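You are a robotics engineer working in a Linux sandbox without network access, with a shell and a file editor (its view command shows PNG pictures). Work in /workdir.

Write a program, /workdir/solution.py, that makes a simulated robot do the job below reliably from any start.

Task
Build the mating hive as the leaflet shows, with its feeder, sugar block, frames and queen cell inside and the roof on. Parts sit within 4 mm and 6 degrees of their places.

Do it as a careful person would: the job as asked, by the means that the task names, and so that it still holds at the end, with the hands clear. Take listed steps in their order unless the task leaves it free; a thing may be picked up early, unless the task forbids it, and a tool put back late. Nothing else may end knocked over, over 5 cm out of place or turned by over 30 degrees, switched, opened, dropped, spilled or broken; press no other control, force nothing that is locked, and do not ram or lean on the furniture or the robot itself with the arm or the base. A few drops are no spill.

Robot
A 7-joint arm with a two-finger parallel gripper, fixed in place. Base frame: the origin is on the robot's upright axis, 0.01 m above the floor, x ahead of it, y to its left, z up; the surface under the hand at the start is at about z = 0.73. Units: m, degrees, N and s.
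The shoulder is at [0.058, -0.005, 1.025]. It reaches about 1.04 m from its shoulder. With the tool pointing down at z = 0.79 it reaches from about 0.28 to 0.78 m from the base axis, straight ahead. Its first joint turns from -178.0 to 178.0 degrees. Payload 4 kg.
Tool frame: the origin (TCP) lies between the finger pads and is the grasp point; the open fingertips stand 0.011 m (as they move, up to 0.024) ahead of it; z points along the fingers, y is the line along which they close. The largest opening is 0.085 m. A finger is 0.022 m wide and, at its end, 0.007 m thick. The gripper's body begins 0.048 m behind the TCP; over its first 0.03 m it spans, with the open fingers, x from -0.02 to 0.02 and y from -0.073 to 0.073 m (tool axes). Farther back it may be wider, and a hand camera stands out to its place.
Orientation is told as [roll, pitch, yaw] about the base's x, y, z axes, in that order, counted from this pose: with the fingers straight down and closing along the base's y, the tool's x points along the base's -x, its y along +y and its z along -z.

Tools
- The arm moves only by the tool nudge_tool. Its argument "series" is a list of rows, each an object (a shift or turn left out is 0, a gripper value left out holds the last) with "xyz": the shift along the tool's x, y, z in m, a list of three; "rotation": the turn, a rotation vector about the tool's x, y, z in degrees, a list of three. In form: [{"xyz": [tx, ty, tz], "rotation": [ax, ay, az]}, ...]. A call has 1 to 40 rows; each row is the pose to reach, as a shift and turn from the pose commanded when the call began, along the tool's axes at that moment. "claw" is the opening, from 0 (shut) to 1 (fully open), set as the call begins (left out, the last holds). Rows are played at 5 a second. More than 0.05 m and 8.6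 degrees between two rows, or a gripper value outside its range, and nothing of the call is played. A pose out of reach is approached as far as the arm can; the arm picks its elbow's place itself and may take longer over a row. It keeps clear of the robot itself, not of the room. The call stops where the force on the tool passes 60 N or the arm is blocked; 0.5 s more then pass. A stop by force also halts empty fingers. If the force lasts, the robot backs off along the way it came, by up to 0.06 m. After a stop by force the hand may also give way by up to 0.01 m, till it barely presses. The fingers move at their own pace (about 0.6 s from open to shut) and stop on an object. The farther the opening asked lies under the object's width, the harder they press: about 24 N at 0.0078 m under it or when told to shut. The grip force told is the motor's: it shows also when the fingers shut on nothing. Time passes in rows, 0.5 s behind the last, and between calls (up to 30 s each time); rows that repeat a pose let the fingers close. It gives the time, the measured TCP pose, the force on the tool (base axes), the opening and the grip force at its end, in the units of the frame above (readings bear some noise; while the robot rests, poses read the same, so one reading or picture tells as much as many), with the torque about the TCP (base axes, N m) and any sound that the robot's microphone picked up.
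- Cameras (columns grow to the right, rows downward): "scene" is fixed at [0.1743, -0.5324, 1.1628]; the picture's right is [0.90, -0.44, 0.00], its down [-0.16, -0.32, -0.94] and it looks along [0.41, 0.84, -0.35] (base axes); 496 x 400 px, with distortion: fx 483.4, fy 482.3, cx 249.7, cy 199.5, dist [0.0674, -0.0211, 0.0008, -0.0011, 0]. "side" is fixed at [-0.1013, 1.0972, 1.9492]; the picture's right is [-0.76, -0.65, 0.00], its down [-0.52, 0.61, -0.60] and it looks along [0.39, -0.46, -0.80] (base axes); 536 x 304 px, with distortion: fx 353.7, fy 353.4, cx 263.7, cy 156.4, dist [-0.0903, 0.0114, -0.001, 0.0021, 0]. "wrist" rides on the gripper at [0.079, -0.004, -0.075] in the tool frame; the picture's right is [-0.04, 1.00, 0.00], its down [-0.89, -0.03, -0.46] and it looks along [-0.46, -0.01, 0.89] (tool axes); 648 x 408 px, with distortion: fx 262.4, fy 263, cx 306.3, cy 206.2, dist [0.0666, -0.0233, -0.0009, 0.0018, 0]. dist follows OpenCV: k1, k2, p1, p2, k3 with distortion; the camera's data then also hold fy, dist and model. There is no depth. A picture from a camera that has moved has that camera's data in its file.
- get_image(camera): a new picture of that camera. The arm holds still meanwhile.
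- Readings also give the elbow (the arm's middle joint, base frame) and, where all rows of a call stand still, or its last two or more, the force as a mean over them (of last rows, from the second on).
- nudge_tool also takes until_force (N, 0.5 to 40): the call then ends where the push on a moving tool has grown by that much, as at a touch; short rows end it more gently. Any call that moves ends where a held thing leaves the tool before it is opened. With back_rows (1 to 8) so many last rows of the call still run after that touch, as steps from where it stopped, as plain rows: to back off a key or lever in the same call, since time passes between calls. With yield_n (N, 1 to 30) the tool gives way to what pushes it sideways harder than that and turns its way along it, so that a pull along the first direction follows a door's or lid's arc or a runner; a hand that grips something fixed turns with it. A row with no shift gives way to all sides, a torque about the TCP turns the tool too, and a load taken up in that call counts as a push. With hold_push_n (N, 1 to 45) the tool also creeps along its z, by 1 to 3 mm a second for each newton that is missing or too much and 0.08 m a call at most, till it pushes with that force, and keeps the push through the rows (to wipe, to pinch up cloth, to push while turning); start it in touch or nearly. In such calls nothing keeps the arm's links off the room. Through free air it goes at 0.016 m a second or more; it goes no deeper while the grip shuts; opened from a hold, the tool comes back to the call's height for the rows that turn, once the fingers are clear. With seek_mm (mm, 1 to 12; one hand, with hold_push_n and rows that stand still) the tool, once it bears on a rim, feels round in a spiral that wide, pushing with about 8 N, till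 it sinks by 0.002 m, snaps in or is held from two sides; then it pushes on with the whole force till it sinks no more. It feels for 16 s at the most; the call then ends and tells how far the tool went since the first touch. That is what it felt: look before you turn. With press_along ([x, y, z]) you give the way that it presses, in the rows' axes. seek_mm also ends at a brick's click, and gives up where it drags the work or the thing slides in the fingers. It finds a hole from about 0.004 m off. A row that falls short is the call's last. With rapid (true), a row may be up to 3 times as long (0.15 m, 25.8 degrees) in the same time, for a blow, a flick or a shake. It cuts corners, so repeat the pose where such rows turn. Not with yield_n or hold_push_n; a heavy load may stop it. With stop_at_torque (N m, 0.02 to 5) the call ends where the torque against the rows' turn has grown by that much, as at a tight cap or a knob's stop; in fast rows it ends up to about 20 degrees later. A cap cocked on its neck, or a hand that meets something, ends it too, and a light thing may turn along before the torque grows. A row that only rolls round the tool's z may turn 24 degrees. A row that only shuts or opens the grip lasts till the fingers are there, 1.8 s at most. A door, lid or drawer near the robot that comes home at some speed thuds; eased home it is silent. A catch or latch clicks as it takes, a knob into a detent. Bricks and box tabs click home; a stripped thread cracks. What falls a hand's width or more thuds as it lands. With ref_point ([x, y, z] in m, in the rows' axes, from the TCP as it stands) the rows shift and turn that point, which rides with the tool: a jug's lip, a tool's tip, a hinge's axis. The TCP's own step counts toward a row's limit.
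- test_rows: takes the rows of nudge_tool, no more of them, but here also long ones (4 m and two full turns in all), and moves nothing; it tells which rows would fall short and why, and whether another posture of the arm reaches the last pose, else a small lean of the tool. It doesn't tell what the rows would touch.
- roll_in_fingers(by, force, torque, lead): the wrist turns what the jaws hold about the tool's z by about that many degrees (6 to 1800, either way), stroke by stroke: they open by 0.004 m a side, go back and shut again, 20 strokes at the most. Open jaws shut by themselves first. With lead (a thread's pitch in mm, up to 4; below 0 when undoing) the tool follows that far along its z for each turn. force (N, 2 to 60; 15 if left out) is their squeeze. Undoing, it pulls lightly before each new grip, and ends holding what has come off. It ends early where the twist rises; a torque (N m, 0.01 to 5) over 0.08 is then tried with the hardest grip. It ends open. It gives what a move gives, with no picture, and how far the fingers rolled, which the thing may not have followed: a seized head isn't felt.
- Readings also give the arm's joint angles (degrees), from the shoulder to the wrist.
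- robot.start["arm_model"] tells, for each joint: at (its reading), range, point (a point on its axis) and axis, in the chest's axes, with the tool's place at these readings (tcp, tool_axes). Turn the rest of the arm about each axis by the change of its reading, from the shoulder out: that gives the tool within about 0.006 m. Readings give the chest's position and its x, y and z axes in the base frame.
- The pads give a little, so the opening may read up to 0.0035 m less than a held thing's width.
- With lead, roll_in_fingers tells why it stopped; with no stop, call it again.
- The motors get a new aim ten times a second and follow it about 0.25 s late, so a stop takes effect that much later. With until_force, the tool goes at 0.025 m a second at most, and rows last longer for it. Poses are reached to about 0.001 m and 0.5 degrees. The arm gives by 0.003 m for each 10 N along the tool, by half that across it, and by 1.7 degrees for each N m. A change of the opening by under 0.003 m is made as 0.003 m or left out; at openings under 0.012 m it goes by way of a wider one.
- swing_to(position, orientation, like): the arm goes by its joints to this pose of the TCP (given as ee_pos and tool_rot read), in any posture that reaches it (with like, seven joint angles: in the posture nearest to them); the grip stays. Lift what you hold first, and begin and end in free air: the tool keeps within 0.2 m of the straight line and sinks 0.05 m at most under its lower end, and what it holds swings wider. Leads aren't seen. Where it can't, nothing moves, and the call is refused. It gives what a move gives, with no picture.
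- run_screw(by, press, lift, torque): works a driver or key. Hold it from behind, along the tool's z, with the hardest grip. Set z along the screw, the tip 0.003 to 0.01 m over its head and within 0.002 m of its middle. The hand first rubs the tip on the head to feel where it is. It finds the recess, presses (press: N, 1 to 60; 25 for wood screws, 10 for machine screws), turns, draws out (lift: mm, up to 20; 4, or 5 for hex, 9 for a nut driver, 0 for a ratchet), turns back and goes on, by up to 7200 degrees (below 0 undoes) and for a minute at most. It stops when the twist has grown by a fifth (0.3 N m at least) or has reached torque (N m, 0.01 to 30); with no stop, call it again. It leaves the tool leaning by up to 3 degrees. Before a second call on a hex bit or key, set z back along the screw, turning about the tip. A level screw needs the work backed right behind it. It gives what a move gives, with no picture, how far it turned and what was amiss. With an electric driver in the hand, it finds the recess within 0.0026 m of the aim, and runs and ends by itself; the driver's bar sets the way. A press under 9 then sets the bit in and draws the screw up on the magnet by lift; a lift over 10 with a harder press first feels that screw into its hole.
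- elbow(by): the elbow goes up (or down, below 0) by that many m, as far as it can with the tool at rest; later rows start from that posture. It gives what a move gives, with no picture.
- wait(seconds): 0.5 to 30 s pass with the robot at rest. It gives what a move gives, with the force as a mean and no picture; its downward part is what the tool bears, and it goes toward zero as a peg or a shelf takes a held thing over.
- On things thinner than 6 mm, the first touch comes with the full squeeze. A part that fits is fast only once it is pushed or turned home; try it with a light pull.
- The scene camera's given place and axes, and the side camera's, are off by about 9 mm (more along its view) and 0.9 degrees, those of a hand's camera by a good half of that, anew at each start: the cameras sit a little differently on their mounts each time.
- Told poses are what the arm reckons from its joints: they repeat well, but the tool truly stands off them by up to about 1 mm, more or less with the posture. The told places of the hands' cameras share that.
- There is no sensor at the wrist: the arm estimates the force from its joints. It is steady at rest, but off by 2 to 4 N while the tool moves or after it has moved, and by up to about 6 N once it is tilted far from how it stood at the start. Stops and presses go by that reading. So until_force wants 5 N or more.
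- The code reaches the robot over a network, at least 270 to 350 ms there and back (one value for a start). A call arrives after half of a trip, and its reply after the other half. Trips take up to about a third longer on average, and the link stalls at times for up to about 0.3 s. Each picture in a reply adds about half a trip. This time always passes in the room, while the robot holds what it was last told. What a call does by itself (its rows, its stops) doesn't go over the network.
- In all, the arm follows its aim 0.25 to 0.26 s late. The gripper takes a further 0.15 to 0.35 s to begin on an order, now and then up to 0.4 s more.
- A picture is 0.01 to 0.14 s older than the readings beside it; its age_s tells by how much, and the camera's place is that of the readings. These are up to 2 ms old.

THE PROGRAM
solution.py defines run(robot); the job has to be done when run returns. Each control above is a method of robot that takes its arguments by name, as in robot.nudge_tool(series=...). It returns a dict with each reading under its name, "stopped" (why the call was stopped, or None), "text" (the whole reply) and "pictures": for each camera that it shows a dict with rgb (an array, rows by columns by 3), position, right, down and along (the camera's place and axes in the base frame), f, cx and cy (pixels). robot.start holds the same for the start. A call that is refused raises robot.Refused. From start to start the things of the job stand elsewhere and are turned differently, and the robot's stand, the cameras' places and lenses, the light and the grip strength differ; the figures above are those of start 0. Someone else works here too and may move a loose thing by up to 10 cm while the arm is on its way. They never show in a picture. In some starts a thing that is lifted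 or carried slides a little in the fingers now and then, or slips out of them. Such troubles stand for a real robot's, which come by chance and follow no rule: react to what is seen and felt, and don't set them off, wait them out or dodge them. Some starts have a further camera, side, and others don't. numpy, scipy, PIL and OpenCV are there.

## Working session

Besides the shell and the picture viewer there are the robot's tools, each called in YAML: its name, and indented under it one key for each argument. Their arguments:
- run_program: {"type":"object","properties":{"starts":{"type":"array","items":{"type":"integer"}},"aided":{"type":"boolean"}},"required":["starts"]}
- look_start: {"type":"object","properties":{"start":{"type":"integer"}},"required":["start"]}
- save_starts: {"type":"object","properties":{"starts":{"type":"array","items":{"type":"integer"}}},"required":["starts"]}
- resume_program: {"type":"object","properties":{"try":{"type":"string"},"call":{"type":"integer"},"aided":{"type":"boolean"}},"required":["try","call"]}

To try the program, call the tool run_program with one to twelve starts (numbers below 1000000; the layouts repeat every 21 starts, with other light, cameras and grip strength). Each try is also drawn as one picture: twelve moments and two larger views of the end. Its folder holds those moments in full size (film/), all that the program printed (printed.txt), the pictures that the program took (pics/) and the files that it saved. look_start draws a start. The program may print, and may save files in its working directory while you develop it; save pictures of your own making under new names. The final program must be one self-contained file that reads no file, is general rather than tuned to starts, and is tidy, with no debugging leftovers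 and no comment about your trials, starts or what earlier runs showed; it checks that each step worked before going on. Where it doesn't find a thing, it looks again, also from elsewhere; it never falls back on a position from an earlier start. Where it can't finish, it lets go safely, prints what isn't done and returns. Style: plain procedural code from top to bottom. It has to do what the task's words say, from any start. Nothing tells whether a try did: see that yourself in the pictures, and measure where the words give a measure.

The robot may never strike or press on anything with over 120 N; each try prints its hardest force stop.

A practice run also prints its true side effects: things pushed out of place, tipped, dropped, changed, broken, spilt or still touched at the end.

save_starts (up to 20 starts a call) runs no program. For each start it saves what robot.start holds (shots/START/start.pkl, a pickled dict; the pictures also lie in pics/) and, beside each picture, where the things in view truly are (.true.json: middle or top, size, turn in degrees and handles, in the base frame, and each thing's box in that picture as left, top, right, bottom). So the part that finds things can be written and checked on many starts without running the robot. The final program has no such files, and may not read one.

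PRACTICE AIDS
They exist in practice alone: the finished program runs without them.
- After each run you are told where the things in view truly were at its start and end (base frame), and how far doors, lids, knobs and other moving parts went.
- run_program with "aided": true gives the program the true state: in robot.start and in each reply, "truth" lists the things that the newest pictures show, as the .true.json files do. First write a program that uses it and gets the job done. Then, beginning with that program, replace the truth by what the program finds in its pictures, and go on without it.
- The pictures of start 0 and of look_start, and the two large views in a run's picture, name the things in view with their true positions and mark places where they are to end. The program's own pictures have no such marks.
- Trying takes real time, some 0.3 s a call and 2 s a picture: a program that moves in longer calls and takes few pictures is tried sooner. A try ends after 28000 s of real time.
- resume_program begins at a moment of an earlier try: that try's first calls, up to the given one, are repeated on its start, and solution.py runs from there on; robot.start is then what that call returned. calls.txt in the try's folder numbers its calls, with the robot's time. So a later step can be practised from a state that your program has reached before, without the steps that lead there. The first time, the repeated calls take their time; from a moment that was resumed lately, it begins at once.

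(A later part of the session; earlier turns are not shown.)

```bash
cd /workdir && cat src/h_job*
```

```text
# ---------------------------------------------------------------- taking and placing a part

SQUEEZE = 8 * MM
PROBES = np.array([(0, 0, 0), (0, 0, 0), (1, 0, 0), (-1, 0, 0), (0, 1, 0), (0, -1, 0)]) * 1.2 * MM
SETTLES = {"end wall": 12, "entrance wall": 12, "side wall": 12, "sugar block": 12,  # mm from which a part that is
           "frame": 6, "excluder": 6, "bung": 4.7, "queen cell": 6, "roof": 7}  # let go can only end in its place

# A part comes down a little aside and atilt, and is laid against what guides it, one side after the other.
# Each row (mm): shift along it, shift outward, height over its gate, dip of one end, dip of the outer side.
WALL_ENTRY = [(-2, -2, 4, 0, 0), (-2, -2, -3.7, 0, 0), (-2, 1, -3.7, 0, 0), (-2, 1, -7, 4.5, 0),
              (1.3, 1, -7, 4.5, 0), (1.3, 1, -13, 2, 0), (0, 0, -20, 0, 0)]
LID_ENTRY = [(-2, -2, 9, 3, 3), (-2, -2, 2.5, 3, 3), (1.6, -2, 2.5, 3, 3), (1.6, -2, -0.3, 0, 2.7),
             (0, 1.6, -0.3, 0, 2.7), (0, 1.6, -3.5, 0, 0), (0, 0, -4.5, 0, 0)]
ENTRIES = {"end wall": WALL_ENTRY, "entrance wall": WALL_ENTRY, "side wall": WALL_ENTRY, "cover": LID_ENTRY,
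           "roof": np.array(LID_ENTRY) * [-2, -2, 1.3, 1.3, 1.3],
           "feeder": [(0, 1, 4, 0, 0), (0, 1, -3.5, 0, 0), (0, 0, -4, 0, 0)]}


def entry(kind, place):
    """The poses, in its place's axes, by which a part enters that place."""
    seat, straight = place["seat"], [(0, 0, 4, 0, 0), (0, 0, max(-12, 1 - place["gate"] / MM), 0, 0)]
    rows = ENTRIES.get(kind, straight) if place["base"] and place["base"]["kind"] == "floor" else straight
    out = unit(seat[:3, 3] * [1, 1, 0] + [0, 1e-6, 0])
    along = np.cross(out, UP)
    length, width = (extent(kind, pose(axes=seat[:3, :3])) @ np.c_[along, out]).max(0)
    return [inv(seat) @ nudged(seat, np.r_[a * along + b * out + (place["gate"] + height) * UP,
                                           np.cross(UP, along * end / length + out * side / width)])
            for a, b, height, end, side in np.array(rows) * MM]


def holding():
    """Whether the part is still between the fingers."""
    held = NOW["held"]
    return held is not None and held["width"] - NOW["width"] < min(0.003, held["width"] / 2)


def let_go(robot):
    NOW["held"] = None
    set_opening(robot, NOW["width"] + 2 * RELEASE)


def take(robot, thing, grasp):
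    """Close the fingers on a thing."""
    opening, seen = grasp["width"] + 2 * grasp["play"], all_of("floor")[0] if "seat" in thing else thing
    rise(robot)
    set_opening(robot, opening)
    if not (confirm(robot, seen, approach(thing["pose"] @ grasp["tool"], opening)[0]) and review(robot, thing["pose"])):
        raise Trouble("something had been moved")
    way = approach(thing["pose"] @ grasp["tool"], opening)
    above = [T for T in way if T[2, 3] > extent(thing["kind"], thing["pose"])[:, 2].max() + 0.035] or way[:1]
    travel(robot, way[0])
    if not (feel(robot, above) and track(look(robot), seen)):
        raise Trouble(f"the way to the {thing['kind']} isn't as it was")
    tool = thing["pose"] @ grasp["tool"]
    if not feel(robot, [shifted(tool, -tool[:3, 2] * size(gap(tool, above[-1])[:3])), tool], 0.003):
        seen["lost"] = True
        raise Trouble(f"the fingers met something at the {thing['kind']}")
    set_opening(robot, grasp["width"] - SQUEEZE)
    trace("closed", thing, grasp)
    if not -min(0.004, grasp["width"] / 2) < NOW["width"] - grasp["width"] < 0.003:
        set_opening(robot, opening)
        seen["lost"] = True
        raise Trouble(f"the fingers missed the {thing['kind']}")


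def pick(robot, thing, grasp):
    """Take a part, see how it sits between the fingers and lift it."""
    take(robot, thing, grasp)
    centred, view = inv(grasp["tool"]), look(robot)
    grip = nudged(centred, gap(centred, inv(NOW["tool"]) @ thing["pose"]) * [1, 0, 1, 0, 1, 0])
    result = fit_grip(view, thing["kind"], NOW["tool"] @ grip, NOW["tool"], [0.5, 0.5, 0.3, 0.2, 0.1, 0.25], np.eye(6)[0])
    trace("gripped", thing, result)
    if result["expected"] > 20 and result["support"] < 0.25:
        let_go(robot)
        thing["lost"] = True
        raise Trouble(f"the {thing['kind']} doesn't sit right between the fingers")
    thing["origin"], thing["width"], NOW["held"] = origin_of(thing), NOW["width"], thing
    learn_grip(view, result["pose"])
    rise(robot)


def slide_hive(robot, plan):
    """Draw the hive over the table by one of its posts or parts."""
    floor = all_of("floor")[0]
    take(robot, plan["thing"], plan["grasp"])
    grip = inv(NOW["aim"]) @ floor["pose"]
    feel(robot, [T @ inv(plan["way"][0]) @ NOW["aim"] for T in plan["way"][1:]], 0.003, 20)
    T = NOW["tool"] @ grip
    relocate(floor, upright(np.r_[T[:2, 3], floor["pose"][2, 3]], yaw_of(T)))
    let_go(robot)


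def inspect(robot, place):
    """Look at the held part and at what it is to go into; False if that isn't there."""
    if not holding():
        raise Trouble(f"the {NOW['held']['kind']} slipped out")
    view = look(robot)
    return not place["base"] or track(view, place["base"])


def standing_out(thing, T):
    """How far a thing's highest corner stands above where it would be at the pose T."""
    return (extent(thing["kind"], thing["pose"]) - extent(thing["kind"], T))[:, 2].max()


def over(place):
    """The way of the hand that brings the held part down to just over its place."""
    return way_out(raised(pose_of(place), place["gate"] + HOVER) @ inv(NOW["held"]["grip"]), load())[::-1]


def line_up(robot, place):
    """Bring the held part just over its place; gives the pose to aim at, or None if it doesn't get there."""
    travel(robot, over(place)[0])
    if not feel(robot, over(place)):
        return None
    for _ in range(4):
        if not inspect(robot, place):
            return None
        target = pose_of(place)
        if place["base"] and place["base"]["kind"] == "floor":
            target = shifted(target, guide_offset(NOW["view"], NOW["held"]["kind"]))
        tool = raised(target, place["gate"] + HOVER) @ inv(NOW["held"]["grip"])
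        trace("aim", NOW["held"], gap(NOW["aim"], tool))
        if near(NOW["aim"], tool, 0.0025, 1):
            break
        feel(robot, [tool])
    return shifted(target, -0.6 * gap(NOW["aim"], NOW["tool"])[:3] * [1, 1, 0])


def thread_in(robot, way):
    """Feel along these tool poses; where a guide stops the hand sideways, go on from there."""
    short = np.zeros(3)
    for T in way:
        sideways = abs(gap(NOW["aim"], T)[2]) < 0.5 * MM
        if not feel(robot, [shifted(T, short)], 0.0015, 7):
            trace("met", sideways, gap(T, NOW["aim"])[:3] * 1e3, NOW["force"])
            if not sideways:
                return
            short = gap(T, NOW["aim"])[:3] * [1, 1, 0]


def lower_in(robot, place, probe):
    """Lower the held part into its place, aiming aside by `probe`; if it catches, lift it out and give False."""
    held, target = NOW["held"], line_up(robot, place)
    if target is None:
        return False
    target, held["touched"] = target @ pose(probe), True
    way = [target @ T for T in entry(held["kind"], place)]
    thread_in(robot, [T @ inv(held["grip"]) for T in way])
    there = inspect(robot, place)
    trace("lowered", held, place, standing_out(held, pose_of(place)), not NOW["stopped"])
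    if there and standing_out(held, way[-1]) < 0.004:
        feel(robot, [raised(target, -0.002) @ inv(held["grip"])], 0.003 if place["gate"] > 0.03 else 0.0015, 7)
        there = inspect(robot, place)
        trace("lowered", held, place, standing_out(held, pose_of(place)), not NOW["stopped"])
    left = standing_out(held, pose_of(place))
    if there and left < (SETTLES.get(held["kind"], 3.5) if place["base"] else 8) * MM:
        return True
    move(robot, [raised(NOW["aim"], max(place["gate"] - left, 0) + HOVER)], pace=0.004)
    return False


def best_place(places):
    """Of these places, one where the held part is easily put with the grip it has."""
    held, found = NOW["held"], []
    grasp, obstacles = dict(tool=inv(held["grip"]), width=held["width"]), boxes_of(all_but(held))
    costs = [effort(pose_of(p) @ grasp["tool"], p["gate"], 1.1) + p.get("crowding", 0) for p in places]
    for k in np.argsort(costs):
        if costs[k] == np.inf or len(found) == 12:
            break
        if (cost := costs[k] + place_cost(held, pose_of(places[k]), grasp, obstacles, -MM)) < np.inf:
            found.append((cost, k))
    if not found:
        raise Trouble(f"the {held['kind']} can't be placed with this grip")
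    return places[min(found)[1]]


def put_down(robot, places):
    """Bring the held part to the best of these places and let go of it there."""
    held = NOW["held"]
    for probe in PROBES:
        rise(robot)
        place = best_place(places)
        if (not place["base"] or confirm(robot, place["base"], over(place)[0])) and lower_in(robot, place, probe):
            let_go(robot)
            held["pose"] = pose_of(place)
            return
    raise Trouble(f"the {held['kind']} doesn't go in")


def free_hand(robot):
    """Put back what the hand still holds, or note that it has slipped out; then lift the hand."""
    held = NOW["held"]
    if holding():
        put_down(robot, [held.pop("origin")] if "origin" in held else parking_places(held))
    elif held:
        held["pose"], held["lost"], NOW["held"] = grounded(held["kind"], held["pose"], NOW["table"]), True, None
        set_opening(robot, held["width"] + 2 * RELEASE)
    rise(robot)


def press_home(robot, kind, T):
    """Press with the shut fingers on the top of a part until it is at the pose T."""
    top = put(T, UP * extent(kind)[:, 2].max())
    tool = eased(from_polar(*polar(pose(top + 0.04 * UP))[:3]))
    tips = put(tool, corners(carried(0)[:2]))
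    touch = shifted(tool, top - tips[tips[:, 2] < tips[:, 2].min() + MM].mean(0))
    set_opening(robot, 0)
    travel(robot, way_out(raised(touch, 0.015), load())[-1])
    for force in (30, 40):
        feel(robot, [raised(touch, 0.008)])
        feel(robot, [raised(touch, -0.028)], 0.001, force)
        trace("pressed", gap(touch, NOW["tool"])[:3] * 1e3, NOW["force"], NOW["stopped"][:30])
        left = gap(touch, NOW["tool"])[2]
        move(robot, [raised(touch, 0.015)], pace=0.004)
        if left < 1.5 * MM:
            break


# ---------------------------------------------------------------- the job

def examine(robot, part, place):
    """Measure from two sides how a part sits in the hive; True if it is in this place."""
    floor, middle = place["base"], middle_of(part["kind"])
    views = look_around(robot, put(part["pose"], middle), 0.24, 2)
    hive = measure(views, floor, floor["pose"], 0.004, RESTING)
    trace("examine", floor, hive)
    if convincing(hive) and hive["expected"] > 80:
        relocate(floor, hive["pose"])
    seated = measure(views, part, pose_of(place), 0.003, spread(0.003, 0.0007, 0.3, 2))
    askew = measure_freely(views, part, pose_of(place))
    trace("examine", dict(part, pose=pose_of(place)), seated, askew)
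    result = askew if merit(askew) > merit(seated) + 0.12 else seated
    if convincing(result):
        part["pose"] = result["pose"]
    else:
        seek(robot, part)
    off = gap(pose(middle), inv(pose_of(place)) @ part["pose"] @ pose(middle))
    return size(off[:3]) < 4 * MM and size(off[3:5] if part["kind"] in ROUND else off[3:]) < 6 * DEG


def built_in(robot, step):
    """Whether a part sits in this step's place; it then counts as a part of the hive."""
    for part in all_of(step[0]):
        place = min(hive_places(step), key=lambda p: size(gap(part["pose"], pose_of(p))))
        if "seat" not in part and near(part["pose"], pose_of(place), 0.006, 20):
            if step[0] == "bung":
                press_home(robot, "bung", pose_of(place))
            if examine(robot, part, place):
                part["seat"], part["pose"] = place["seat"], pose_of(place)
                update_hive()
                trace("placed", part)
                return True
    return False


def do_step(robot, steps):
    """Build in the part of the first of these steps."""
    step, stuck = steps[0], False
    for _ in range(16):
        try:
            free_hand(robot)
            for thing in all_of("floor") + all_of(step[0]):
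                if "lost" in thing:
                    seek(robot, thing)
            if built_in(robot, step):
                return
            plan = next_move(steps)
            trace("plan", step, plan)
            if plan is None and stuck:
                break
            if stuck := plan is None:
                for thing in all_of(step[0]):
                    thing.update({} if "seat" in thing else dict(lost=True))
            elif "way" in plan:
                slide_hive(robot, plan)
            else:
                pick(robot, plan["thing"], plan["grasp"])
                put_down(robot, [plan["place"]] if plan["parking"] else hive_places(step))
        except (Trouble, robot.Refused) as trouble:
            print(f"{step[0]}: {trouble}; trying again")
    raise Trouble(f"found no way to build in the {step[0]}")


def leave(robot):
    """End with the hand empty and clear of everything."""
    try:
        free_hand(robot)
    except (Trouble, robot.Refused):
        if holding():
            feel(robot, [raised(NOW["aim"], NOW["table"] - NOW["aim"][2, 3])])
            let_go(robot)
        glide(robot, way_out(NOW["aim"], load()), 0.012, 3.0)


def run(robot):
    THINGS.clear()
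    NOW.update({"held": None, "eye fix": np.eye(4), "table": NOMINAL_TABLE})
    note(robot.start)
    NOW.update(aim=NOW["tool"], mount=inv(NOW["tool"]) @ camera_pose(robot.start["pictures"]["wrist"]))
    steps = list(STEPS)
    try:
        find_everything(robot)
        steps = steps_in_order()
        while steps:
            do_step(robot, steps)
            del steps[0]
        print("The hive is built.")
    except (Trouble, robot.Refused) as trouble:
        print(f"Stopped: {trouble}. Not built in:", ", ".join(step[0] for step in steps))
    leave(robot)
```

```bash
cd /workdir && cat src/e_plan*
```

```text
# ---------------------------------------------------------------- the leaflet's steps and the grips (mm)

STEPS = [("feeder", 75.5, 0, 16), ("sugar block", 75.5, 0, 20),
         ("end wall", 104.85, 0, 16), ("entrance wall", -104.85, 0, 16),
         ("side wall", 0, 59.95, 16), ("side wall", 0, -59.95, 16),
         ("frame", -74.8, 0, 28.1), ("frame", -38.8, 0, 28.1), ("frame", -2.9, 0, 28.1),
         ("excluder", 28.0, 0, 28.1), ("cover", 0, 0, 116),
         ("bung", 71.8, 0, 116.4), ("queen cell", -57.2, 0, 94.5), ("roof", 0, 0, 108.4)]
GATES = {"feeder": 22.4, "sugar block": 74, "frame": 116, "excluder": 116}  # where a part meets the hive, if not at 122
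GUIDES = {"sugar block": "feeder", "frame": "side wall", "excluder": "side wall", "bung": "cover", "queen cell": "cover"}


def grip_on(heading, width, low, top, x=0.0, y=0.0, play=7.0, ledge=100.0, tilt=60, cost=0.0):
    """A pinch along `heading` (degrees) on the stretch from `low` to `top`, over a ledge of that half width."""
    return dict(heading=heading * DEG, width=width * MM, low=low * MM, top=top * MM, place=np.array([x, y]) * MM,
                play=play * MM, ledge=ledge * MM, tilt=tilt, cost=cost)


GRIPS = {
    "feeder": [grip_on(0, 47.2, 32, 58)]
              + [grip_on(90, 2.9, 42, 58, y=side * 41.15, tilt=30, cost=8) for side in (1, -1)],
    "sugar block": [grip_on(0, 37, 57, 72), grip_on(90, 72, 57, 72, play=6, cost=2),
                    grip_on(0, 37, 45, 72, cost=-1), grip_on(90, 72, 45, 72, play=6)],
    "end wall": [grip_on(0, 9.2, 79, 100)],
    "entrance wall": [grip_on(0, 9.2, 79, 100)],
    "side wall": [grip_on(90, 9.4, 68, 95), grip_on(0, 50.4, 91, 100, x=-3.9, play=3, ledge=4.7, tilt=40, cost=5)],
    "frame": [grip_on(0, 18.2, 73.6, 92)],
    "excluder": [grip_on(0, 12.4, 73.6, 92)],
    "cover": [grip_on(0, 50.2, 7.5, 22), grip_on(90, 16, 7.5, 22)],
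    "bung": [grip_on(heading, 33.8, 7.5, 20) for heading in range(0, 180, 30)],
    "queen cell": [grip_on(heading, 21, 29, 42) for heading in range(0, 180, 30)],
    "roof": [grip_on(90, 20.2, 43, 65), grip_on(0, 79, 43, 65, play=3, cost=1)],
    "floor": [grip_on(heading, 27, 96, 120, x, y) for heading, x, y in grid([0, 90], [-102.4, 102.4], [-57.5, 57.5])],
}
ALL_ROUND = range(0, 360, 10)
TURNING_GRIPS = {  # pinches that set a toppled part upright: axis, width, middle and the fingers' angles about the axis
    "feeder": [(0, 47.2, (0, 0, 29), ALL_ROUND)] + [(2, 58, (0, y, 29), ALL_ROUND) for y in (35, -35)],
    "sugar block": [(axis, width, (0, 0, 36), ALL_ROUND) for axis, width in enumerate((37, 72, 72))],
    "side wall": [(0, 50.4, (-3.9, side * y, z), side * np.array(tilts)) for side in (1, -1)
                  for y, z, tilts in ((9.2, 95.7, (130, 140, 150)), (3, 102.5, (90,)))],
    "bung": [(1, 33.8, (0, 0, 13), ALL_ROUND)],
    "queen cell": [(1, 21, (0, 0, 34), ALL_ROUND)]}
RELEASE = 3 * MM
HOVER = 13 * MM


@functools.cache
def grasps(kind):
    """Tool poses in a part's axes, tilted about the line along which the fingers close."""
    found = []
    for grip, flip in itertools.product(GRIPS[kind], (0, np.pi)):
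        for tilt in np.arange(-grip["tilt"], grip["tilt"] + 1, 5) * DEG:
            axes = spin([0, 0, grip["heading"] + flip + np.pi / 2]) @ spin([0, tilt, 0]) @ FINGERS_DOWN
            middle = np.r_[grip["place"], (grip["low"] + grip["top"]) / 2]
            tip = grip["low"] + min(0.011 * abs(np.sin(tilt)), grip["ledge"] * abs(np.tan(tilt)))
            ahead = (middle[2] - tip) / np.cos(tilt) - fingertip(grip["width"])
            cost = grip["cost"] + abs(tilt) / (12 * DEG) + (tilt / (30 * DEG)) ** 2 + 4 * max(-axes[2, 0], 0)
            found.append(dict(grip, tool=pose(middle + ahead * axes[:, 2], axes), cost=cost))
    for (axis, width, middle, tilts), flip in itertools.product(TURNING_GRIPS.get(kind, []), (1, -1)):
        for tilt in tilts:
            across = flip * np.eye(3)[axis]
            fingers = spin(flip * tilt * DEG * across) @ np.eye(3)[axis - 1]
            ahead = min(width / 8, 6) * MM - fingertip(width * MM)
            tool = pose(np.array(middle) * MM + ahead * fingers, np.c_[np.cross(across, fingers), across, fingers])
            found.append(dict(width=width * MM, play=(3 if kind in SLOTS else 6) * MM, tool=tool, cost=14))
    own = boxes(SHAPES[kind], np.eye(4))
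    return [grasp for grasp in found if room_along([grasp["tool"]], carried(grasp["width"])[8:], own) > 3 * MM]


# ---------------------------------------------------------------- choosing grips and places

def place_on(base, seat, gate=0.0):
    """A place for a part: its pose in the axes of `base` (None: on the table), and how deep it sinks into it."""
    return dict(base=base, seat=seat, gate=gate)


def pose_of(place):
    return place["base"]["pose"] @ place["seat"] if place["base"] else place["seat"]


def hive_places(step, both_ways=False):
    """The places of a step's part in the hive, one for each way round that it may sit."""
    kind, *position = step
    count = 12 if kind in ROUND else 2 if both_ways else symmetries(kind, np.eye(4))
    return [place_on(all_of("floor")[0], upright(np.array(position) * MM, 2 * np.pi * k / count),
                     (GATES.get(kind, 122) - position[2]) * MM) for k in range(count)]


def slot_places(kind):
    """The places of a part in the stand."""
    return [place_on(stand, upright(slot, yaw), 0.0215)
            for stand in all_of("stand") for slot in slots_for(kind) for yaw in (0, np.pi)]


def effort(tools, lift, limit=0.95):
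    """What it costs the arm to take these tool poses and to lift them straight up."""
    worst = np.maximum(strain(tools), strain(tools + lift * np.outer([0, 0, 1, 0], [0, 0, 0, 1])))
    over_table = (tools[..., 2, 2] < -0.35) & (tools[..., 2, 0] > -0.8) & (np.abs(tools[..., 2, 1]) < 0.75)
    return np.where((worst < limit) & over_table, 3 * worst ** 2, np.inf)


def tightness(way, width, obstacles, least=MM):
    """What it costs that the hand passes close to other things on this way."""
    hand = carried(width)
    fingers, body = room_along(way, hand[:4], obstacles), room_along(way, hand[4:], obstacles)
    if fingers < least or body < least + 2 * MM:
        return np.inf
    return 2 * max(1 - fingers / (6 * MM), 0) + 4 * max(1 - body / (15 * MM), 0)


def approach(T, width):
    """The way of the empty hand along its own axis to T, from above the things on the table."""
    return way_out(T, carried(width), -T[:3, 2])[::-1]


def pick_cost(thing, T, grasp):
    tool, opening = T @ grasp["tool"], grasp["width"] + 2 * grasp["play"]
    obstacles = boxes_of(all_but(thing))
    lift = way_out(tool, carried(grasp["width"], thing["kind"], inv(grasp["tool"])))
    return tightness(approach(tool, opening), opening, obstacles) + tightness(lift, grasp["width"], obstacles)


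def place_cost(thing, T, grasp, obstacles, least=MM):
    lift = way_out(T @ grasp["tool"], carried(grasp["width"], thing["kind"], inv(grasp["tool"])))
    return tightness(lift, grasp["width"] + 2 * RELEASE, obstacles, least)


def efforts_at(kind, places):
    """The arm's effort for each place (rows) and each grasp (columns)."""
    tools = np.array([grasp["tool"] for grasp in grasps(kind)])
    return np.array([effort(pose_of(place) @ tools, place["gate"] + HOVER) for place in places])


def cheapest_route(costs, goals, regrips):
    """The cheapest chain of (stop, grasp) from stop 0 to one of the goals; empty if there is none."""
    remaining, route, stop = np.full(len(costs), np.inf), [], 0
    remaining[goals] = 0
    for _ in range(regrips):
        remaining = np.minimum(remaining, (costs + (costs + remaining[:, None]).min(0)).min(1) + 12)
    onward = costs + remaining[:, None]
    while stop not in goals:
        totals = costs[stop] + onward.min(0)
        if totals.min() == np.inf:
            return []
        grasp = np.argmin(totals)
        route += [(stop, grasp), (stop := np.argmin(onward[:, grasp]), grasp)]
    return route


def best_move(thing, origin, places, spots=(), sliding=False):
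    """The first move on the cheapest way of a thing from `origin` to one of the places; None if there is none.

    On the way it may be put down at some of the spots, for a new grip."""
    options, stops, goals = grasps(thing["kind"]), [origin, *places, *spots], range(1, 1 + len(places))
    costs = np.array([g["cost"] for g in options]) / 2 + efforts_at(thing["kind"], stops)
    costs += [[stop.get("crowding", 0)] for stop in stops]
    positions = np.array([pose_of(stop)[:3, 3] for stop in stops])
    staying = boxes_of([t for t in all_but(thing) if not (sliding and ("seat" in t or t["kind"] == "floor"))])
    best, checked = None, set()
    for attempt in range(800):
        route = cheapest_route(costs, goals, 3 if spots else 0)
        if checked.issuperset(route) or best and attempt > 60:
            break
        for stop, grasp in set(route) - checked:
            checked.add((stop, grasp))
            pair = thing, pose_of(stops[stop]), options[grasp]
            costs[stop, grasp] += place_cost(*pair, staying) if stop in goals else pick_cost(*pair)
            if stop > goals[-1] and costs[stop, grasp] == np.inf:
                costs[goals.stop:][size(positions[goals.stop:] - positions[stop]) < 0.05] += 0.1
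        cost = sum(costs[pair] for pair in route) + 6 * (len(route) - 2)
        if cost < (best["cost"] if best else np.inf):
            best = dict(thing=thing, grasp=options[route[0][1]], origin=origin, place=stops[route[1][0]],
                        cost=cost, parking=len(route) > 2)
    return best


def origin_of(thing):
    """The place where a thing is now."""
    for base, gate in [(t, 0.0215) for t in all_of("stand")] + [(t, 0.006) for t in all_of("plug block")] + [
            (t, 0.106) for t in all_of("floor")]:
        seat, bottom = inv(base["pose"]) @ thing["pose"], SHAPES[base["kind"]][0]
        if (np.abs(seat[:2, 3] - bottom["middle"][:2]) < bottom["half"][:2]).all() and seat[2, 3] > 4 * MM:
            return place_on(base, seat, gate)
    return place_on(None, thing["pose"], 0.01)


def on_table(points):
    """Whether each set of points lies where the table is known to be."""
    return (points[..., :2] @ NOW["table edges"][:, :2].T + NOW["table edges"][:, 2] < 0).all((-1, -2))


def parking_places(thing):
    """Free places where a part could be put down for a new grip."""
    kind, toppled = thing["kind"], thing["pose"][2, 2] < 0.9
    slots = slot_places(kind) + [p for step in STEPS if step[0] == kind == "side wall" for p in hive_places(step, True)]
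    plates, others = boxes_of([t for t in all_but(thing) if t["kind"] in SLOTS])[1:], boxes_of(all_but(thing))[1:]
    places = [p for p in slots if clearance(boxes(SHAPES[kind], pose_of(p)), plates) > 2 * MM]
    spots = grid(*[np.arange(-1, 1, 0.045 if toppled else 0.03)] * 2, [NOW["table"]])
    for rest in rests(kind)[kind in SLOTS:None if toppled and kind in TURNING_GRIPS else 1]:
        rest = shifted(rest, -middle_of(kind, rest) * [1, 1, 0])
        yaws = np.arange(0, 360 if toppled else 360 / symmetries(kind, rest), 30) * DEG
        for spot, yaw in itertools.product(spots[on_table(spots[:, None])], yaws):
            T = upright(spot, yaw) @ rest
            room = clearance(boxes(SHAPES[kind], T), others, 0.08)
            if room > 0.018 and on_table(spot + 0.6 * (extent(kind, T) - spot)):
                places.append(dict(place_on(None, T, 0.01), crowding=2 - room / 0.04))
    return places


def move_for(step, parking=False):
    """The cheapest first move of a part of this step toward its place; None if there is none."""
    moves = [best_move(thing, origin_of(thing), hive_places(step), parking_places(thing) if parking else [])
             for thing in all_of(step[0]) if "seat" not in thing]
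    return min(filter(None, moves), key=lambda move: move["cost"], default=None)


def best_slide(floor, way):
    """The cheapest grip by which the hive can be slid along this way; None if there is none."""
    moves = []
    for part in [floor] + [t for t in THINGS if "seat" in t and (t["kind"] == "cover" or "wall" in t["kind"])]:
        places = [place_on(None, T @ part.get("seat", np.eye(4))) for T in way]
        move = best_move(part, places[0], places[-1:], sliding=True)
        if move and strain(np.array([pose_of(p) for p in places]) @ move["grasp"]["tool"]).max() < 0.95:
            moves.append(dict(move, way=way))
    return min(moves, key=lambda move: move["cost"], default=None)


def best_shift(steps):
    """The shortest slide of the hive that brings these steps within reach; None if there is none."""
    floor = all_of("floor")[0]
    start, rows = floor["pose"], boxes([block(-149.5, 125, -80, 80, 1, 150)], np.eye(4))
    obstacles = boxes_of([t for t in all_but(floor) if "seat" not in t])[1:]
    shifts = grid(*[np.arange(-8, 9) * 0.015] * 2, [0], [0], [0], np.arange(-10, 11) * 9 * DEG)
    try:
        for shift in shifts[np.argsort(size(shifts * [1, 1, 0, 0, 0, 0.1]))][1:]:
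            way = [nudged(start, shift * share) for share in np.linspace(0, 1, 9)]
            relocate(floor, way[-1])
            least = min(0.012, room_along(way[:1], rows, obstacles) - MM)
            if (on_table(put(way[-1], 0.7 * corners(rows))) and room_along(way[::-2], rows, obstacles) > least
                    and all(efforts_at(step[0], hive_places(step)).min() < 1.5 for step in steps)
                    and move_for(steps[0])):
                relocate(floor, start)
                if move := best_slide(floor, way):
                    return move
    finally:
        relocate(floor, start)
    return None


def next_move(steps):
    """The next move toward the first of these steps: straight, by a new grip, or with the hive drawn nearer."""
    move = move_for(steps[0])
    if move and move["cost"] < 16:
        return move
    return move_for(steps[0], parking=True) or move or best_shift(steps)


def steps_in_order():
    """The leaflet's steps, of the two side walls the farther one first."""
    steps = list(STEPS)
    steps[4:6] = sorted(steps[4:6], key=lambda step: -size(pose_of(hive_places(step)[0])[:3, 3] - SHOULDER))
    return steps
```

```bash
cd /workdir && cat src/f_look* src/g_find*
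```

```text
# ---------------------------------------------------------------- keeping track of the things

RESTING = spread(0.01, 0.001, 0.15, 4)
ROUGH = spread(0.01, 0.008, 1, 3)
FREE = spread(0.01, 0.01, 8, 8)


def model_of(thing):
    """The shape by which a thing is recognised, and the things that it stands for."""
    if thing["kind"] == "floor":
        return "hive", [thing] + [t for t in THINGS if "seat" in t]
    return thing["kind"], [thing]


def update_hive():
    """The hive's shape is the floor's with those of the parts built in so far."""
    SHAPES["hive"] = SHAPES["floor"] + [b for t in THINGS if "seat" in t for b in set_at(t["kind"], t["seat"][:3, 3])]
    OUTLINES.pop("hive", None)


def relocate(thing, T):
    """Note a new pose for a thing, and for those that stand on it."""
    riders = [t for t in all_but(thing, NOW["held"]) if "seat" in t and thing["kind"] == "floor"
              or t["kind"] in GRIPS and origin_of(t)["base"] is thing]
    for rider in riders:
        rider["pose"] = T @ inv(thing["pose"]) @ rider["pose"]
    thing["pose"] = T


def measure(views, thing, T, within, doubt):
    name, group = model_of(thing)
    return fit(views, name, T, all_but(*group), level_spans(name, within), doubt)


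def measure_freely(views, thing, T):
    """Fit a thing that may stand higher or lower than at T, or lean."""
    name, group = model_of(thing)
    for spans in (np.diag([0, 0, 0.012, 12 * DEG, 12 * DEG, 0])[2:5], np.eye(6)[:3] * 0.008, level_spans(name, 0.003)):
        result = fit(views, name, T, all_but(*group), spans, FREE)
        T = result["pose"]
    return result


def both_ways(thing, T):
    """T, and T turned end for end if the thing looks nearly the same that way."""
    return [T] + [T @ upright((0, 0, 0), np.pi)] * (thing["kind"] in ("side wall", "cover"))


def merit(result):
    """How well a fit bears out that the thing is there."""
    return result["support"] * (0.4 + 0.6 * result["paint"]) * result["expected"] / (result["expected"] + 8)


def convincing(result):
    return result["expected"] > 5 and result["support"] > 0.45 and result["support"] + 0.3 * result["paint"] > 0.65


def fit_grip(view, name, T, fingers, sure, spans):
    """Fit the held part; `sure` and `spans` (mm, degrees) tell how it may shift and turn in the axes of `fingers`."""
    axes, units = fingers[:3, :3], np.repeat([MM, DEG], 3)
    lever = np.block([[axes, np.cross(axes.T, T[:3, 3] - fingers[:3, 3]).T], [np.zeros((3, 3)), axes]])
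    steps = np.diag(spans * units)[np.argsort(spans)[3:]]
    return fit([view], name, T, [], steps @ lever.T, lever @ np.diag((sure * units) ** 2) @ lever.T)


def learn_grip(view, T):
    """Note that the held part is at T, and just where the view shows its edges, to see later if it slides."""
    held = NOW["held"]
    s = sight(view, held["kind"], T, [])
    miss, rates = misses(s, s["pixels"]), dot(s["rates"].swapaxes(1, 2), s["normal"][:, None])[:, :3]
    edges = {name: values[s["index"]] for name, values in outline(held["kind"]).items()}
    edges["point"] = edges["point"] + (miss / dot(rates, rates))[:, None] * rates @ T[:3, :3]
    found, across = np.abs(miss) < 2.5, np.abs(s["normal"][:, 1]) > 0.8
    copies = found * np.where(across, np.clip(found.sum() // (2 * (found & across).sum() + 1), 1, 6), 1)
    SHAPES["held"] = SHAPES[held["kind"]]
    OUTLINES["held"] = {name: np.repeat(values, copies, axis=0) for name, values in edges.items()}
    held["pose"], held["grip"] = T, inv(tool_of(view)) @ T
    held["first grip"], held["touched"] = held["grip"], False
    held["plumb"] = pose(axes=spin([0, np.arctan2(*-tool_of(view)[2, [0, 2]]), 0]))


def measure_grip(view):
    """See how the held part sits between the fingers: as before, slid down, or turned between the pads."""
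    held, tool = NOW["held"], tool_of(view)
    T, plumb, twist = tool @ held["first grip"], tool @ held["plumb"], held["width"] / 0.025
    changes = [(0.0, [0.3, 0.5, 0.3, 0.2, 0.1, 0.25], [0, 0, 0, 0, 0, 0]),
               (4 * MM, [0.4, 0.5, 2.5, 0.2, 0.2, 0.25], [0, 0, 7, 0, 0, 0]),
               (2 * MM, [0.8, 0.5, 4, twist, 4, 0.5], [0, 0, 10, 2 * twist, 16, 0])]
    results = [fit_grip(view, "held", shifted(T, down * plumb[:3, 2]), plumb, *rest) for down, *rest in changes]
    best = np.argmax(np.array([r["sharp"] for r in results]) - [0, 0.07, 0.13 if held["touched"] else 0.22])
    held["grip"] = inv(tool) @ results[best]["pose"]
    held["pose"] = NOW["tool"] @ held["grip"]
    trace("grip", results, best)
    if best:
        held["first grip"] = held["grip"]


def look(robot):
    NOW["view"] = make_view(robot.get_image(camera="wrist")["pictures"]["wrist"], NOW["width"])
    if NOW["held"]:
        measure_grip(NOW["view"])
    return NOW["view"]


def blur_from(T, thing):
    """How unsure a thing's position would be after a look from the tool pose T."""
    name, group = model_of(thing)
    s = sight(dict(NOW["view"], told=T @ NOW["mount"], width=NOW["width"]), name, thing["pose"], all_but(*group))
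    rates = dot(s["rates"].swapaxes(1, 2), s["normal"][:, None])
    doubt = np.linalg.inv(rates.T @ (rates * 0.1 * s["weight"][:, None]) + np.linalg.inv(spread(0.01, 0.001, 0.2, 3)))
    return np.sqrt(doubt[0, 0] + doubt[1, 1] + doubt[5, 5] * 0.01 * (name not in ROUND))


def lookouts(thing, T):
    """Tool poses near T from which the camera sees a thing well, the best first."""
    rows, obstacles = load(), boxes_of(all_but(NOW["held"]))
    offsets = [np.zeros(3)] + [spin([0, 0, k * np.pi / 4]) @ [far, 0, up] for k in range(8)
                               for far, up in ((0.06, 0.0), (0.13, 0.03), (0.22, 0.05))]
    options = [(eased(shifted(T, offset)), size(offset)) for offset in offsets]
    options = [(blur_from(P, thing) * (1 + 4 * far), P) for P, far in options if strain(P) < 1
               and depth_under(P, rows) < 0.012 and room_along([P], rows, obstacles) > 0.015]
    return [P for _, P in sorted(options, key=lambda option: option[0])]


def near(A, B, shift, turn=360):
    step = gap(A, B)
    return size(step[:3]) < shift and size(step[3:]) < turn * DEG


def confirm(robot, thing, T):
    """Look at a thing from near the tool pose T, and seek it if it isn't there; False if it had moved."""
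    before, shown = thing["pose"], False
    for lookout in lookouts(thing, T)[:2]:
        travel(robot, lookout)
        views = [look(robot)]
        results = [measure(views, thing, guess, 0.008, RESTING) for guess in both_ways(thing, before)]
        if merit(results[0]) < 0.7 and thing["kind"] != "floor":
            results += sweep(views, thing, [before], 0.12, RESTING)
        result = max(results, key=lambda r: merit(r) + 0.03 * (r is results[0]))
        trace("confirm", thing, result)
        shown = shown or result["expected"] > 40
        if convincing(result):
            relocate(thing, result["pose"])
            break
    else:
        if shown or not NOW["held"]:
            seek(robot, thing)
    return near(before, thing["pose"], 0.012, 360 if symmetries(thing["kind"], thing["pose"]) > 2 else 10)


def track(view, thing):
    """Correct a thing's pose a little by a close view; False if the view shows that it isn't there."""
    result = measure([view], thing, thing["pose"], 0.002, spread(0.0015, 0.0007, 0.12, 0.8))
    trace("track", thing, result)
    if convincing(result):
        relocate(thing, result["pose"])
    return result["expected"] < 30 or result["support"] > 0.3


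def guide_offset(view, kind):
    """How far the parts that take up this kind of part stand off their own places."""
    offsets = [np.zeros(3)]
    for guide in all_of(GUIDES.get(kind)):
        result = measure([view], guide, guide["pose"], 0.001, spread(0.0006, 0.0003, 0.05, 0.3))
        trace("guide", guide, result)
        if convincing(result):
            offsets.append(gap(guide["pose"], result["pose"])[:3] * [1, 1, 0])
    return np.mean(offsets[1:] or offsets, axis=0)


# ---------------------------------------------------------------- finding the things

NOMINAL_TABLE = 0.73
WANTED = ["roof", "cover", "leaflet", "stand", "side wall", "side wall", "entrance wall", "end wall",
          "feeder", "sugar block", "plug block", "bung", "queen cell"]
STANDS_AT = dict.fromkeys(SLOTS, 0.008) | {"bung": 0.028, "leaflet": 0.0027}  # heights of the holders
LEDGES = (0.012, 0.04, 0.075, 0.115)  # heights of things that a part may fall onto


def viewpoint(target, distance, roll, lean, sway=0, lift=12):
    """The tool pose that has the target `lift` degrees above the middle of the camera's picture."""
    axes = from_polar(polar(pose(target))[0], 0, 0, sway * DEG, -lean * DEG, roll * DEG)[:3, :3]
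    camera = pose(axes=axes) @ NOW["mount"]
    return pose(target - distance * camera[:3, :3] @ [0, -np.sin(lift * DEG), np.cos(lift * DEG)] - camera[:3, 3], axes)


def work_spot(radius=0.6, turn=0.0):
    """A point of the table, told from the middle of the work area."""
    return from_polar(NOW["bearing"] + turn * DEG, radius, NOW["table"])[:3, 3]


def survey(robot, radius=0.68, distance=0.42, lean=24):
    """Pictures of the whole work area, from well above it."""
    views = []
    for turn in range(-52, 53, 26):
        travel(robot, eased(viewpoint(work_spot(radius, turn), distance, 0, lean, lift=8)))
        views.append(look(robot))
    return views


def look_around(robot, target, distance, count):
    """Pictures of a point from several sides, from about this far."""
    rows, obstacles, views = load(), boxes_of(all_but(NOW["held"])), []
    angles = grid(np.arange(-count, count + 1) * 26, np.arange(-18, 46, 9), np.arange(-24, 25, 12))
    for far in distance + np.arange(6) * 0.04:
        tools = np.array([viewpoint(target, far, *a) for a in angles])
        usable = [k for k in np.flatnonzero((strain(tools) < 0.7) & (size(angles[:, 1:]) < 46))
                  if depth_under(tools[k], rows) < -0.02 and room_along([tools[k]], rows, obstacles) > 0.019]
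        if len(usable) > 10 * count:
            break
    if not usable:
        raise Trouble("the camera can't get a view")
    angles, chosen = angles[usable] * [0.3, 1, 1], [0]
    while len(chosen) < count:
        chosen.append(np.argmax(size(angles[:, None] - angles[chosen]).min(1)))
    for k in sorted(chosen, reverse=bool(polar(NOW["aim"])[5] > 0)):
        travel(robot, tools[usable[k]])
        views.append(look(robot))
    return views


def has_room(thing, T):
    """Whether a thing could be at T without running into the others."""
    rows = boxes(SHAPES[thing["kind"]], T)
    return all(clearance(rows, boxes(SHAPES[t["kind"]], t["pose"])) > (-0.002 if t["kind"] == thing["kind"] else -0.012)
               for t in all_but(*model_of(thing)[1], NOW["held"]) if "lost" not in t)


def sweep(views, thing, poses, within, doubt):
    """Search the views for a thing that lies like one of these poses, with any yaw and within a square around it."""
    groups, count = ([views], 24) if thing["kind"] == "leaflet" else ([[view] for view in views], 3)
    found = [(score, T, group) for group in groups for rest in poses
             for score, T in search(group, model_of(thing)[0], rest, within, count) if has_room(thing, T)]
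    found, guesses = sorted(found, key=lambda f: -f[0])[:5 + count + 2 * len(poses)], []
    for result in sorted((measure(group, thing, T, 0.01, doubt) for _, T, group in found), key=merit, reverse=True):
        if merit(result) > 0.2 and not any(near(T, result["pose"], 0.006, 20) for T in guesses):
            guesses += both_ways(thing, result["pose"])
    results = [measure(views, thing, T, 0.01, doubt) for T in guesses[:3 + len(poses)]]
    return [result for result in results if has_room(thing, result["pose"])]


def recognise(views, thing, middle, within):
    """The best fit of a thing around a point of the table, however it lies; None if the views don't show it."""
    kind = thing["kind"]
    lying = [shifted(rest, middle) for rest in rests(kind)]
    places = slot_places(kind) + [p for step in STEPS if step[0] == kind for p in hive_places(step)[:1]]
    twins = [t["pose"] for t in all_but(thing) if t["kind"] == kind]
    results = [measure(views, thing, T, 0.006, RESTING) for T in [pose_of(p) for p in places] + [thing.get("pose")]
               if T is not None and not any(near(T, twin, 0.018) for twin in twins)]
    stages = [([raised(lying[0], STANDS_AT.get(kind, 0))], RESTING), (lying[kind not in STANDS_AT:], RESTING),
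              ([raised(T, z) for T in lying for z in LEDGES] * ("lost" in thing and kind in TOPPLED), FREE)]
    for poses, doubt in stages:
        results = sorted(results + sweep(views, thing, poses, within, doubt), key=merit, reverse=True)
        if results and merit(results[0]) > 0.62:
            break
    if "lost" in thing and places:
        results += [dict(measure_freely(views, thing, r["pose"]), leaning=True) for r in results[:4]]
    trace("guesses", thing, results)
    return max(filter(convincing, results), key=lambda r: merit(r) - 0.08 * ("leaning" in r), default=None)


def as_fallen(kind, T, start):
    """Of the poses that look like T, the one that a part falling from the pose `start` most likely took."""
    if kind in ROUND and abs(T[2, 2]) < 0.9:
        return T @ upright((0, 0, 0), np.arctan2(T[2, 1], T[2, 0]))
    if kind != "sugar block":
        return T
    middle = pose(middle_of(kind))
    away = UP + 0.3 * unit(gap(start, T @ middle)[:3] * [1, 1, 0])
    return max((T @ middle @ pose(axes=spin([k * np.pi / 2, 0, 0])) @ inv(middle) for k in range(4)),
               key=lambda P: P[:3, 2] @ away)


def seek(robot, thing):
    """Find a thing that isn't where it was: first around that place, then all over the table."""
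    thing["lost"] = True
    middle = np.r_[thing["pose"][:2, 3], NOW["table"]]
    result = recognise(look_around(robot, middle + 0.04 * UP, 0.32, 3), thing, middle, 0.22)
    if not result:
        result = recognise(survey(robot), thing, work_spot(), 0.7)
    if not result:
        raise Trouble(f"the {thing['kind']} isn't to be seen")
    trace("sought", thing, result)
    relocate(thing, as_fallen(thing["kind"], result["pose"], thing["pose"]))
    del thing["lost"]


def review(robot, T):
    """Check by the last picture that the loose things around T haven't been moved."""
    for thing in all_but(NOW["held"], *all_of("leaflet")):
        before = thing["pose"]
        if "seat" not in thing and "lost" not in thing and near(before, T, 0.3):
            result = measure([NOW["view"]], thing, before, 0.005, RESTING)
            if result["expected"] > 25 and result["support"] < 0.35:
                trace("neighbour", thing, result)
                seek(robot, thing)
                if not near(before, thing["pose"], 0.012):
                    return False
    return True


def missing():
    return [kind for k, kind in enumerate(WANTED) if WANTED[:k + 1].count(kind) > len(all_of(kind))]


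def discover(views, kind):
    """Add a thing of this kind to those known, if the views show one; the stand is known by the parts in it."""
    bearing, radius = polar(all_of("floor")[0]["pose"])[:2]
    behind_hive = from_polar(bearing, radius + 0.27, NOW["table"])[:3, 3], 0.3
    area = behind_hive if kind == "leaflet" else (work_spot(), 0.7)
    result = recognise(views, dict(kind="full stand" if kind == "stand" else kind), *area)
    if result:
        THINGS.append(dict(kind=kind, pose=result["pose"]))
    if result and kind == "stand":
        THINGS.extend(dict(kind=part, pose=result["pose"] @ pose(slot))
                      for part in ("frame", "excluder") for slot in slots_for(part))


def calibrate(views, floor):
    """Find how the camera sits on the hand, and the table's height, from views of the hive's floor."""
    T = floor["pose"]
    for depths in (np.arange(-3, 4) * 0.008, [0]):
        results = [max((measure([view], floor, shifted(T, depth * eye_of(view)[:3, 2]), 0.012, ROUGH)
                        for depth in depths), key=merit) for view in views]
        good = [k for k, result in enumerate(results) if merit(result) > 0.45 and result["expected"] > 100]
        if len(good) < 4:
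            return False
        NOW["eye fix"], T, discord = hand_eye([views[k] for k in good], [results[k] for k in good], T)
    trace("calibrated", results, discord, T)
    floor["pose"], NOW["table"] = T, T[2, 3]
    return discord < 2.5


def find_floor(robot, views):
    """Find the hive's floor in these views and set the camera right by it; gives the further views taken."""
    floor, levels = dict(kind="floor"), [pose(work_spot() + z * UP) for z in (-0.008, 0.012)]
    results = [result for view in views for result in sweep([view], floor, levels, 0.6, ROUGH)]
    if not results:
        return []
    trace("floor", max(results, key=lambda r: merit(r) * min(r["expected"], 250)))
    floor["pose"] = max(results, key=lambda r: merit(r) * min(r["expected"], 250))["pose"]
    closer = look_around(robot, floor["pose"][:3, 3] + 0.06 * UP, 0.27, 5)
    if calibrate(views + closer, floor):
        THINGS.append(floor)
    else:
        NOW["eye fix"] = np.eye(4)
    return closer


def find_everything(robot):
    """Look the table over, from farther and nearer, until all things of the job are known."""
    scene = robot.start["pictures"]["scene"]
    middle = scene["position"] + np.array(scene["along"]) * (0.8 - scene["position"][2]) / scene["along"][2]
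    NOW["bearing"], views = polar(pose(middle))[0], []
    update_hive()
    move(robot, [raised(NOW["aim"], 0.08)])
    unwind(robot, from_polar(NOW["bearing"] - 52 * DEG, 0.5, 1.1))
    set_opening(robot, FULL_OPENING)
    for radius, distance, lean in ((0.68, 0.42, 24), (0.5, 0.36, 10), (0.75, 0.42, 36)):
        views += survey(robot, radius, distance, lean)
        if not THINGS:
            views += find_floor(robot, views)
        for kind in missing() if THINGS else []:
            discover(views, kind)
        if not missing():
            break
    trace("known")
    if lacking := set(missing()) - {"leaflet", "plug block"}:
        raise Trouble("not to be seen: " + ", ".join(sorted(lacking)))
    footprints = np.concatenate([extent(t["kind"], t["pose"]) for t in THINGS if t["kind"] != "leaflet"])
    NOW["table edges"] = ConvexHull(footprints[:, :2]).equations
```

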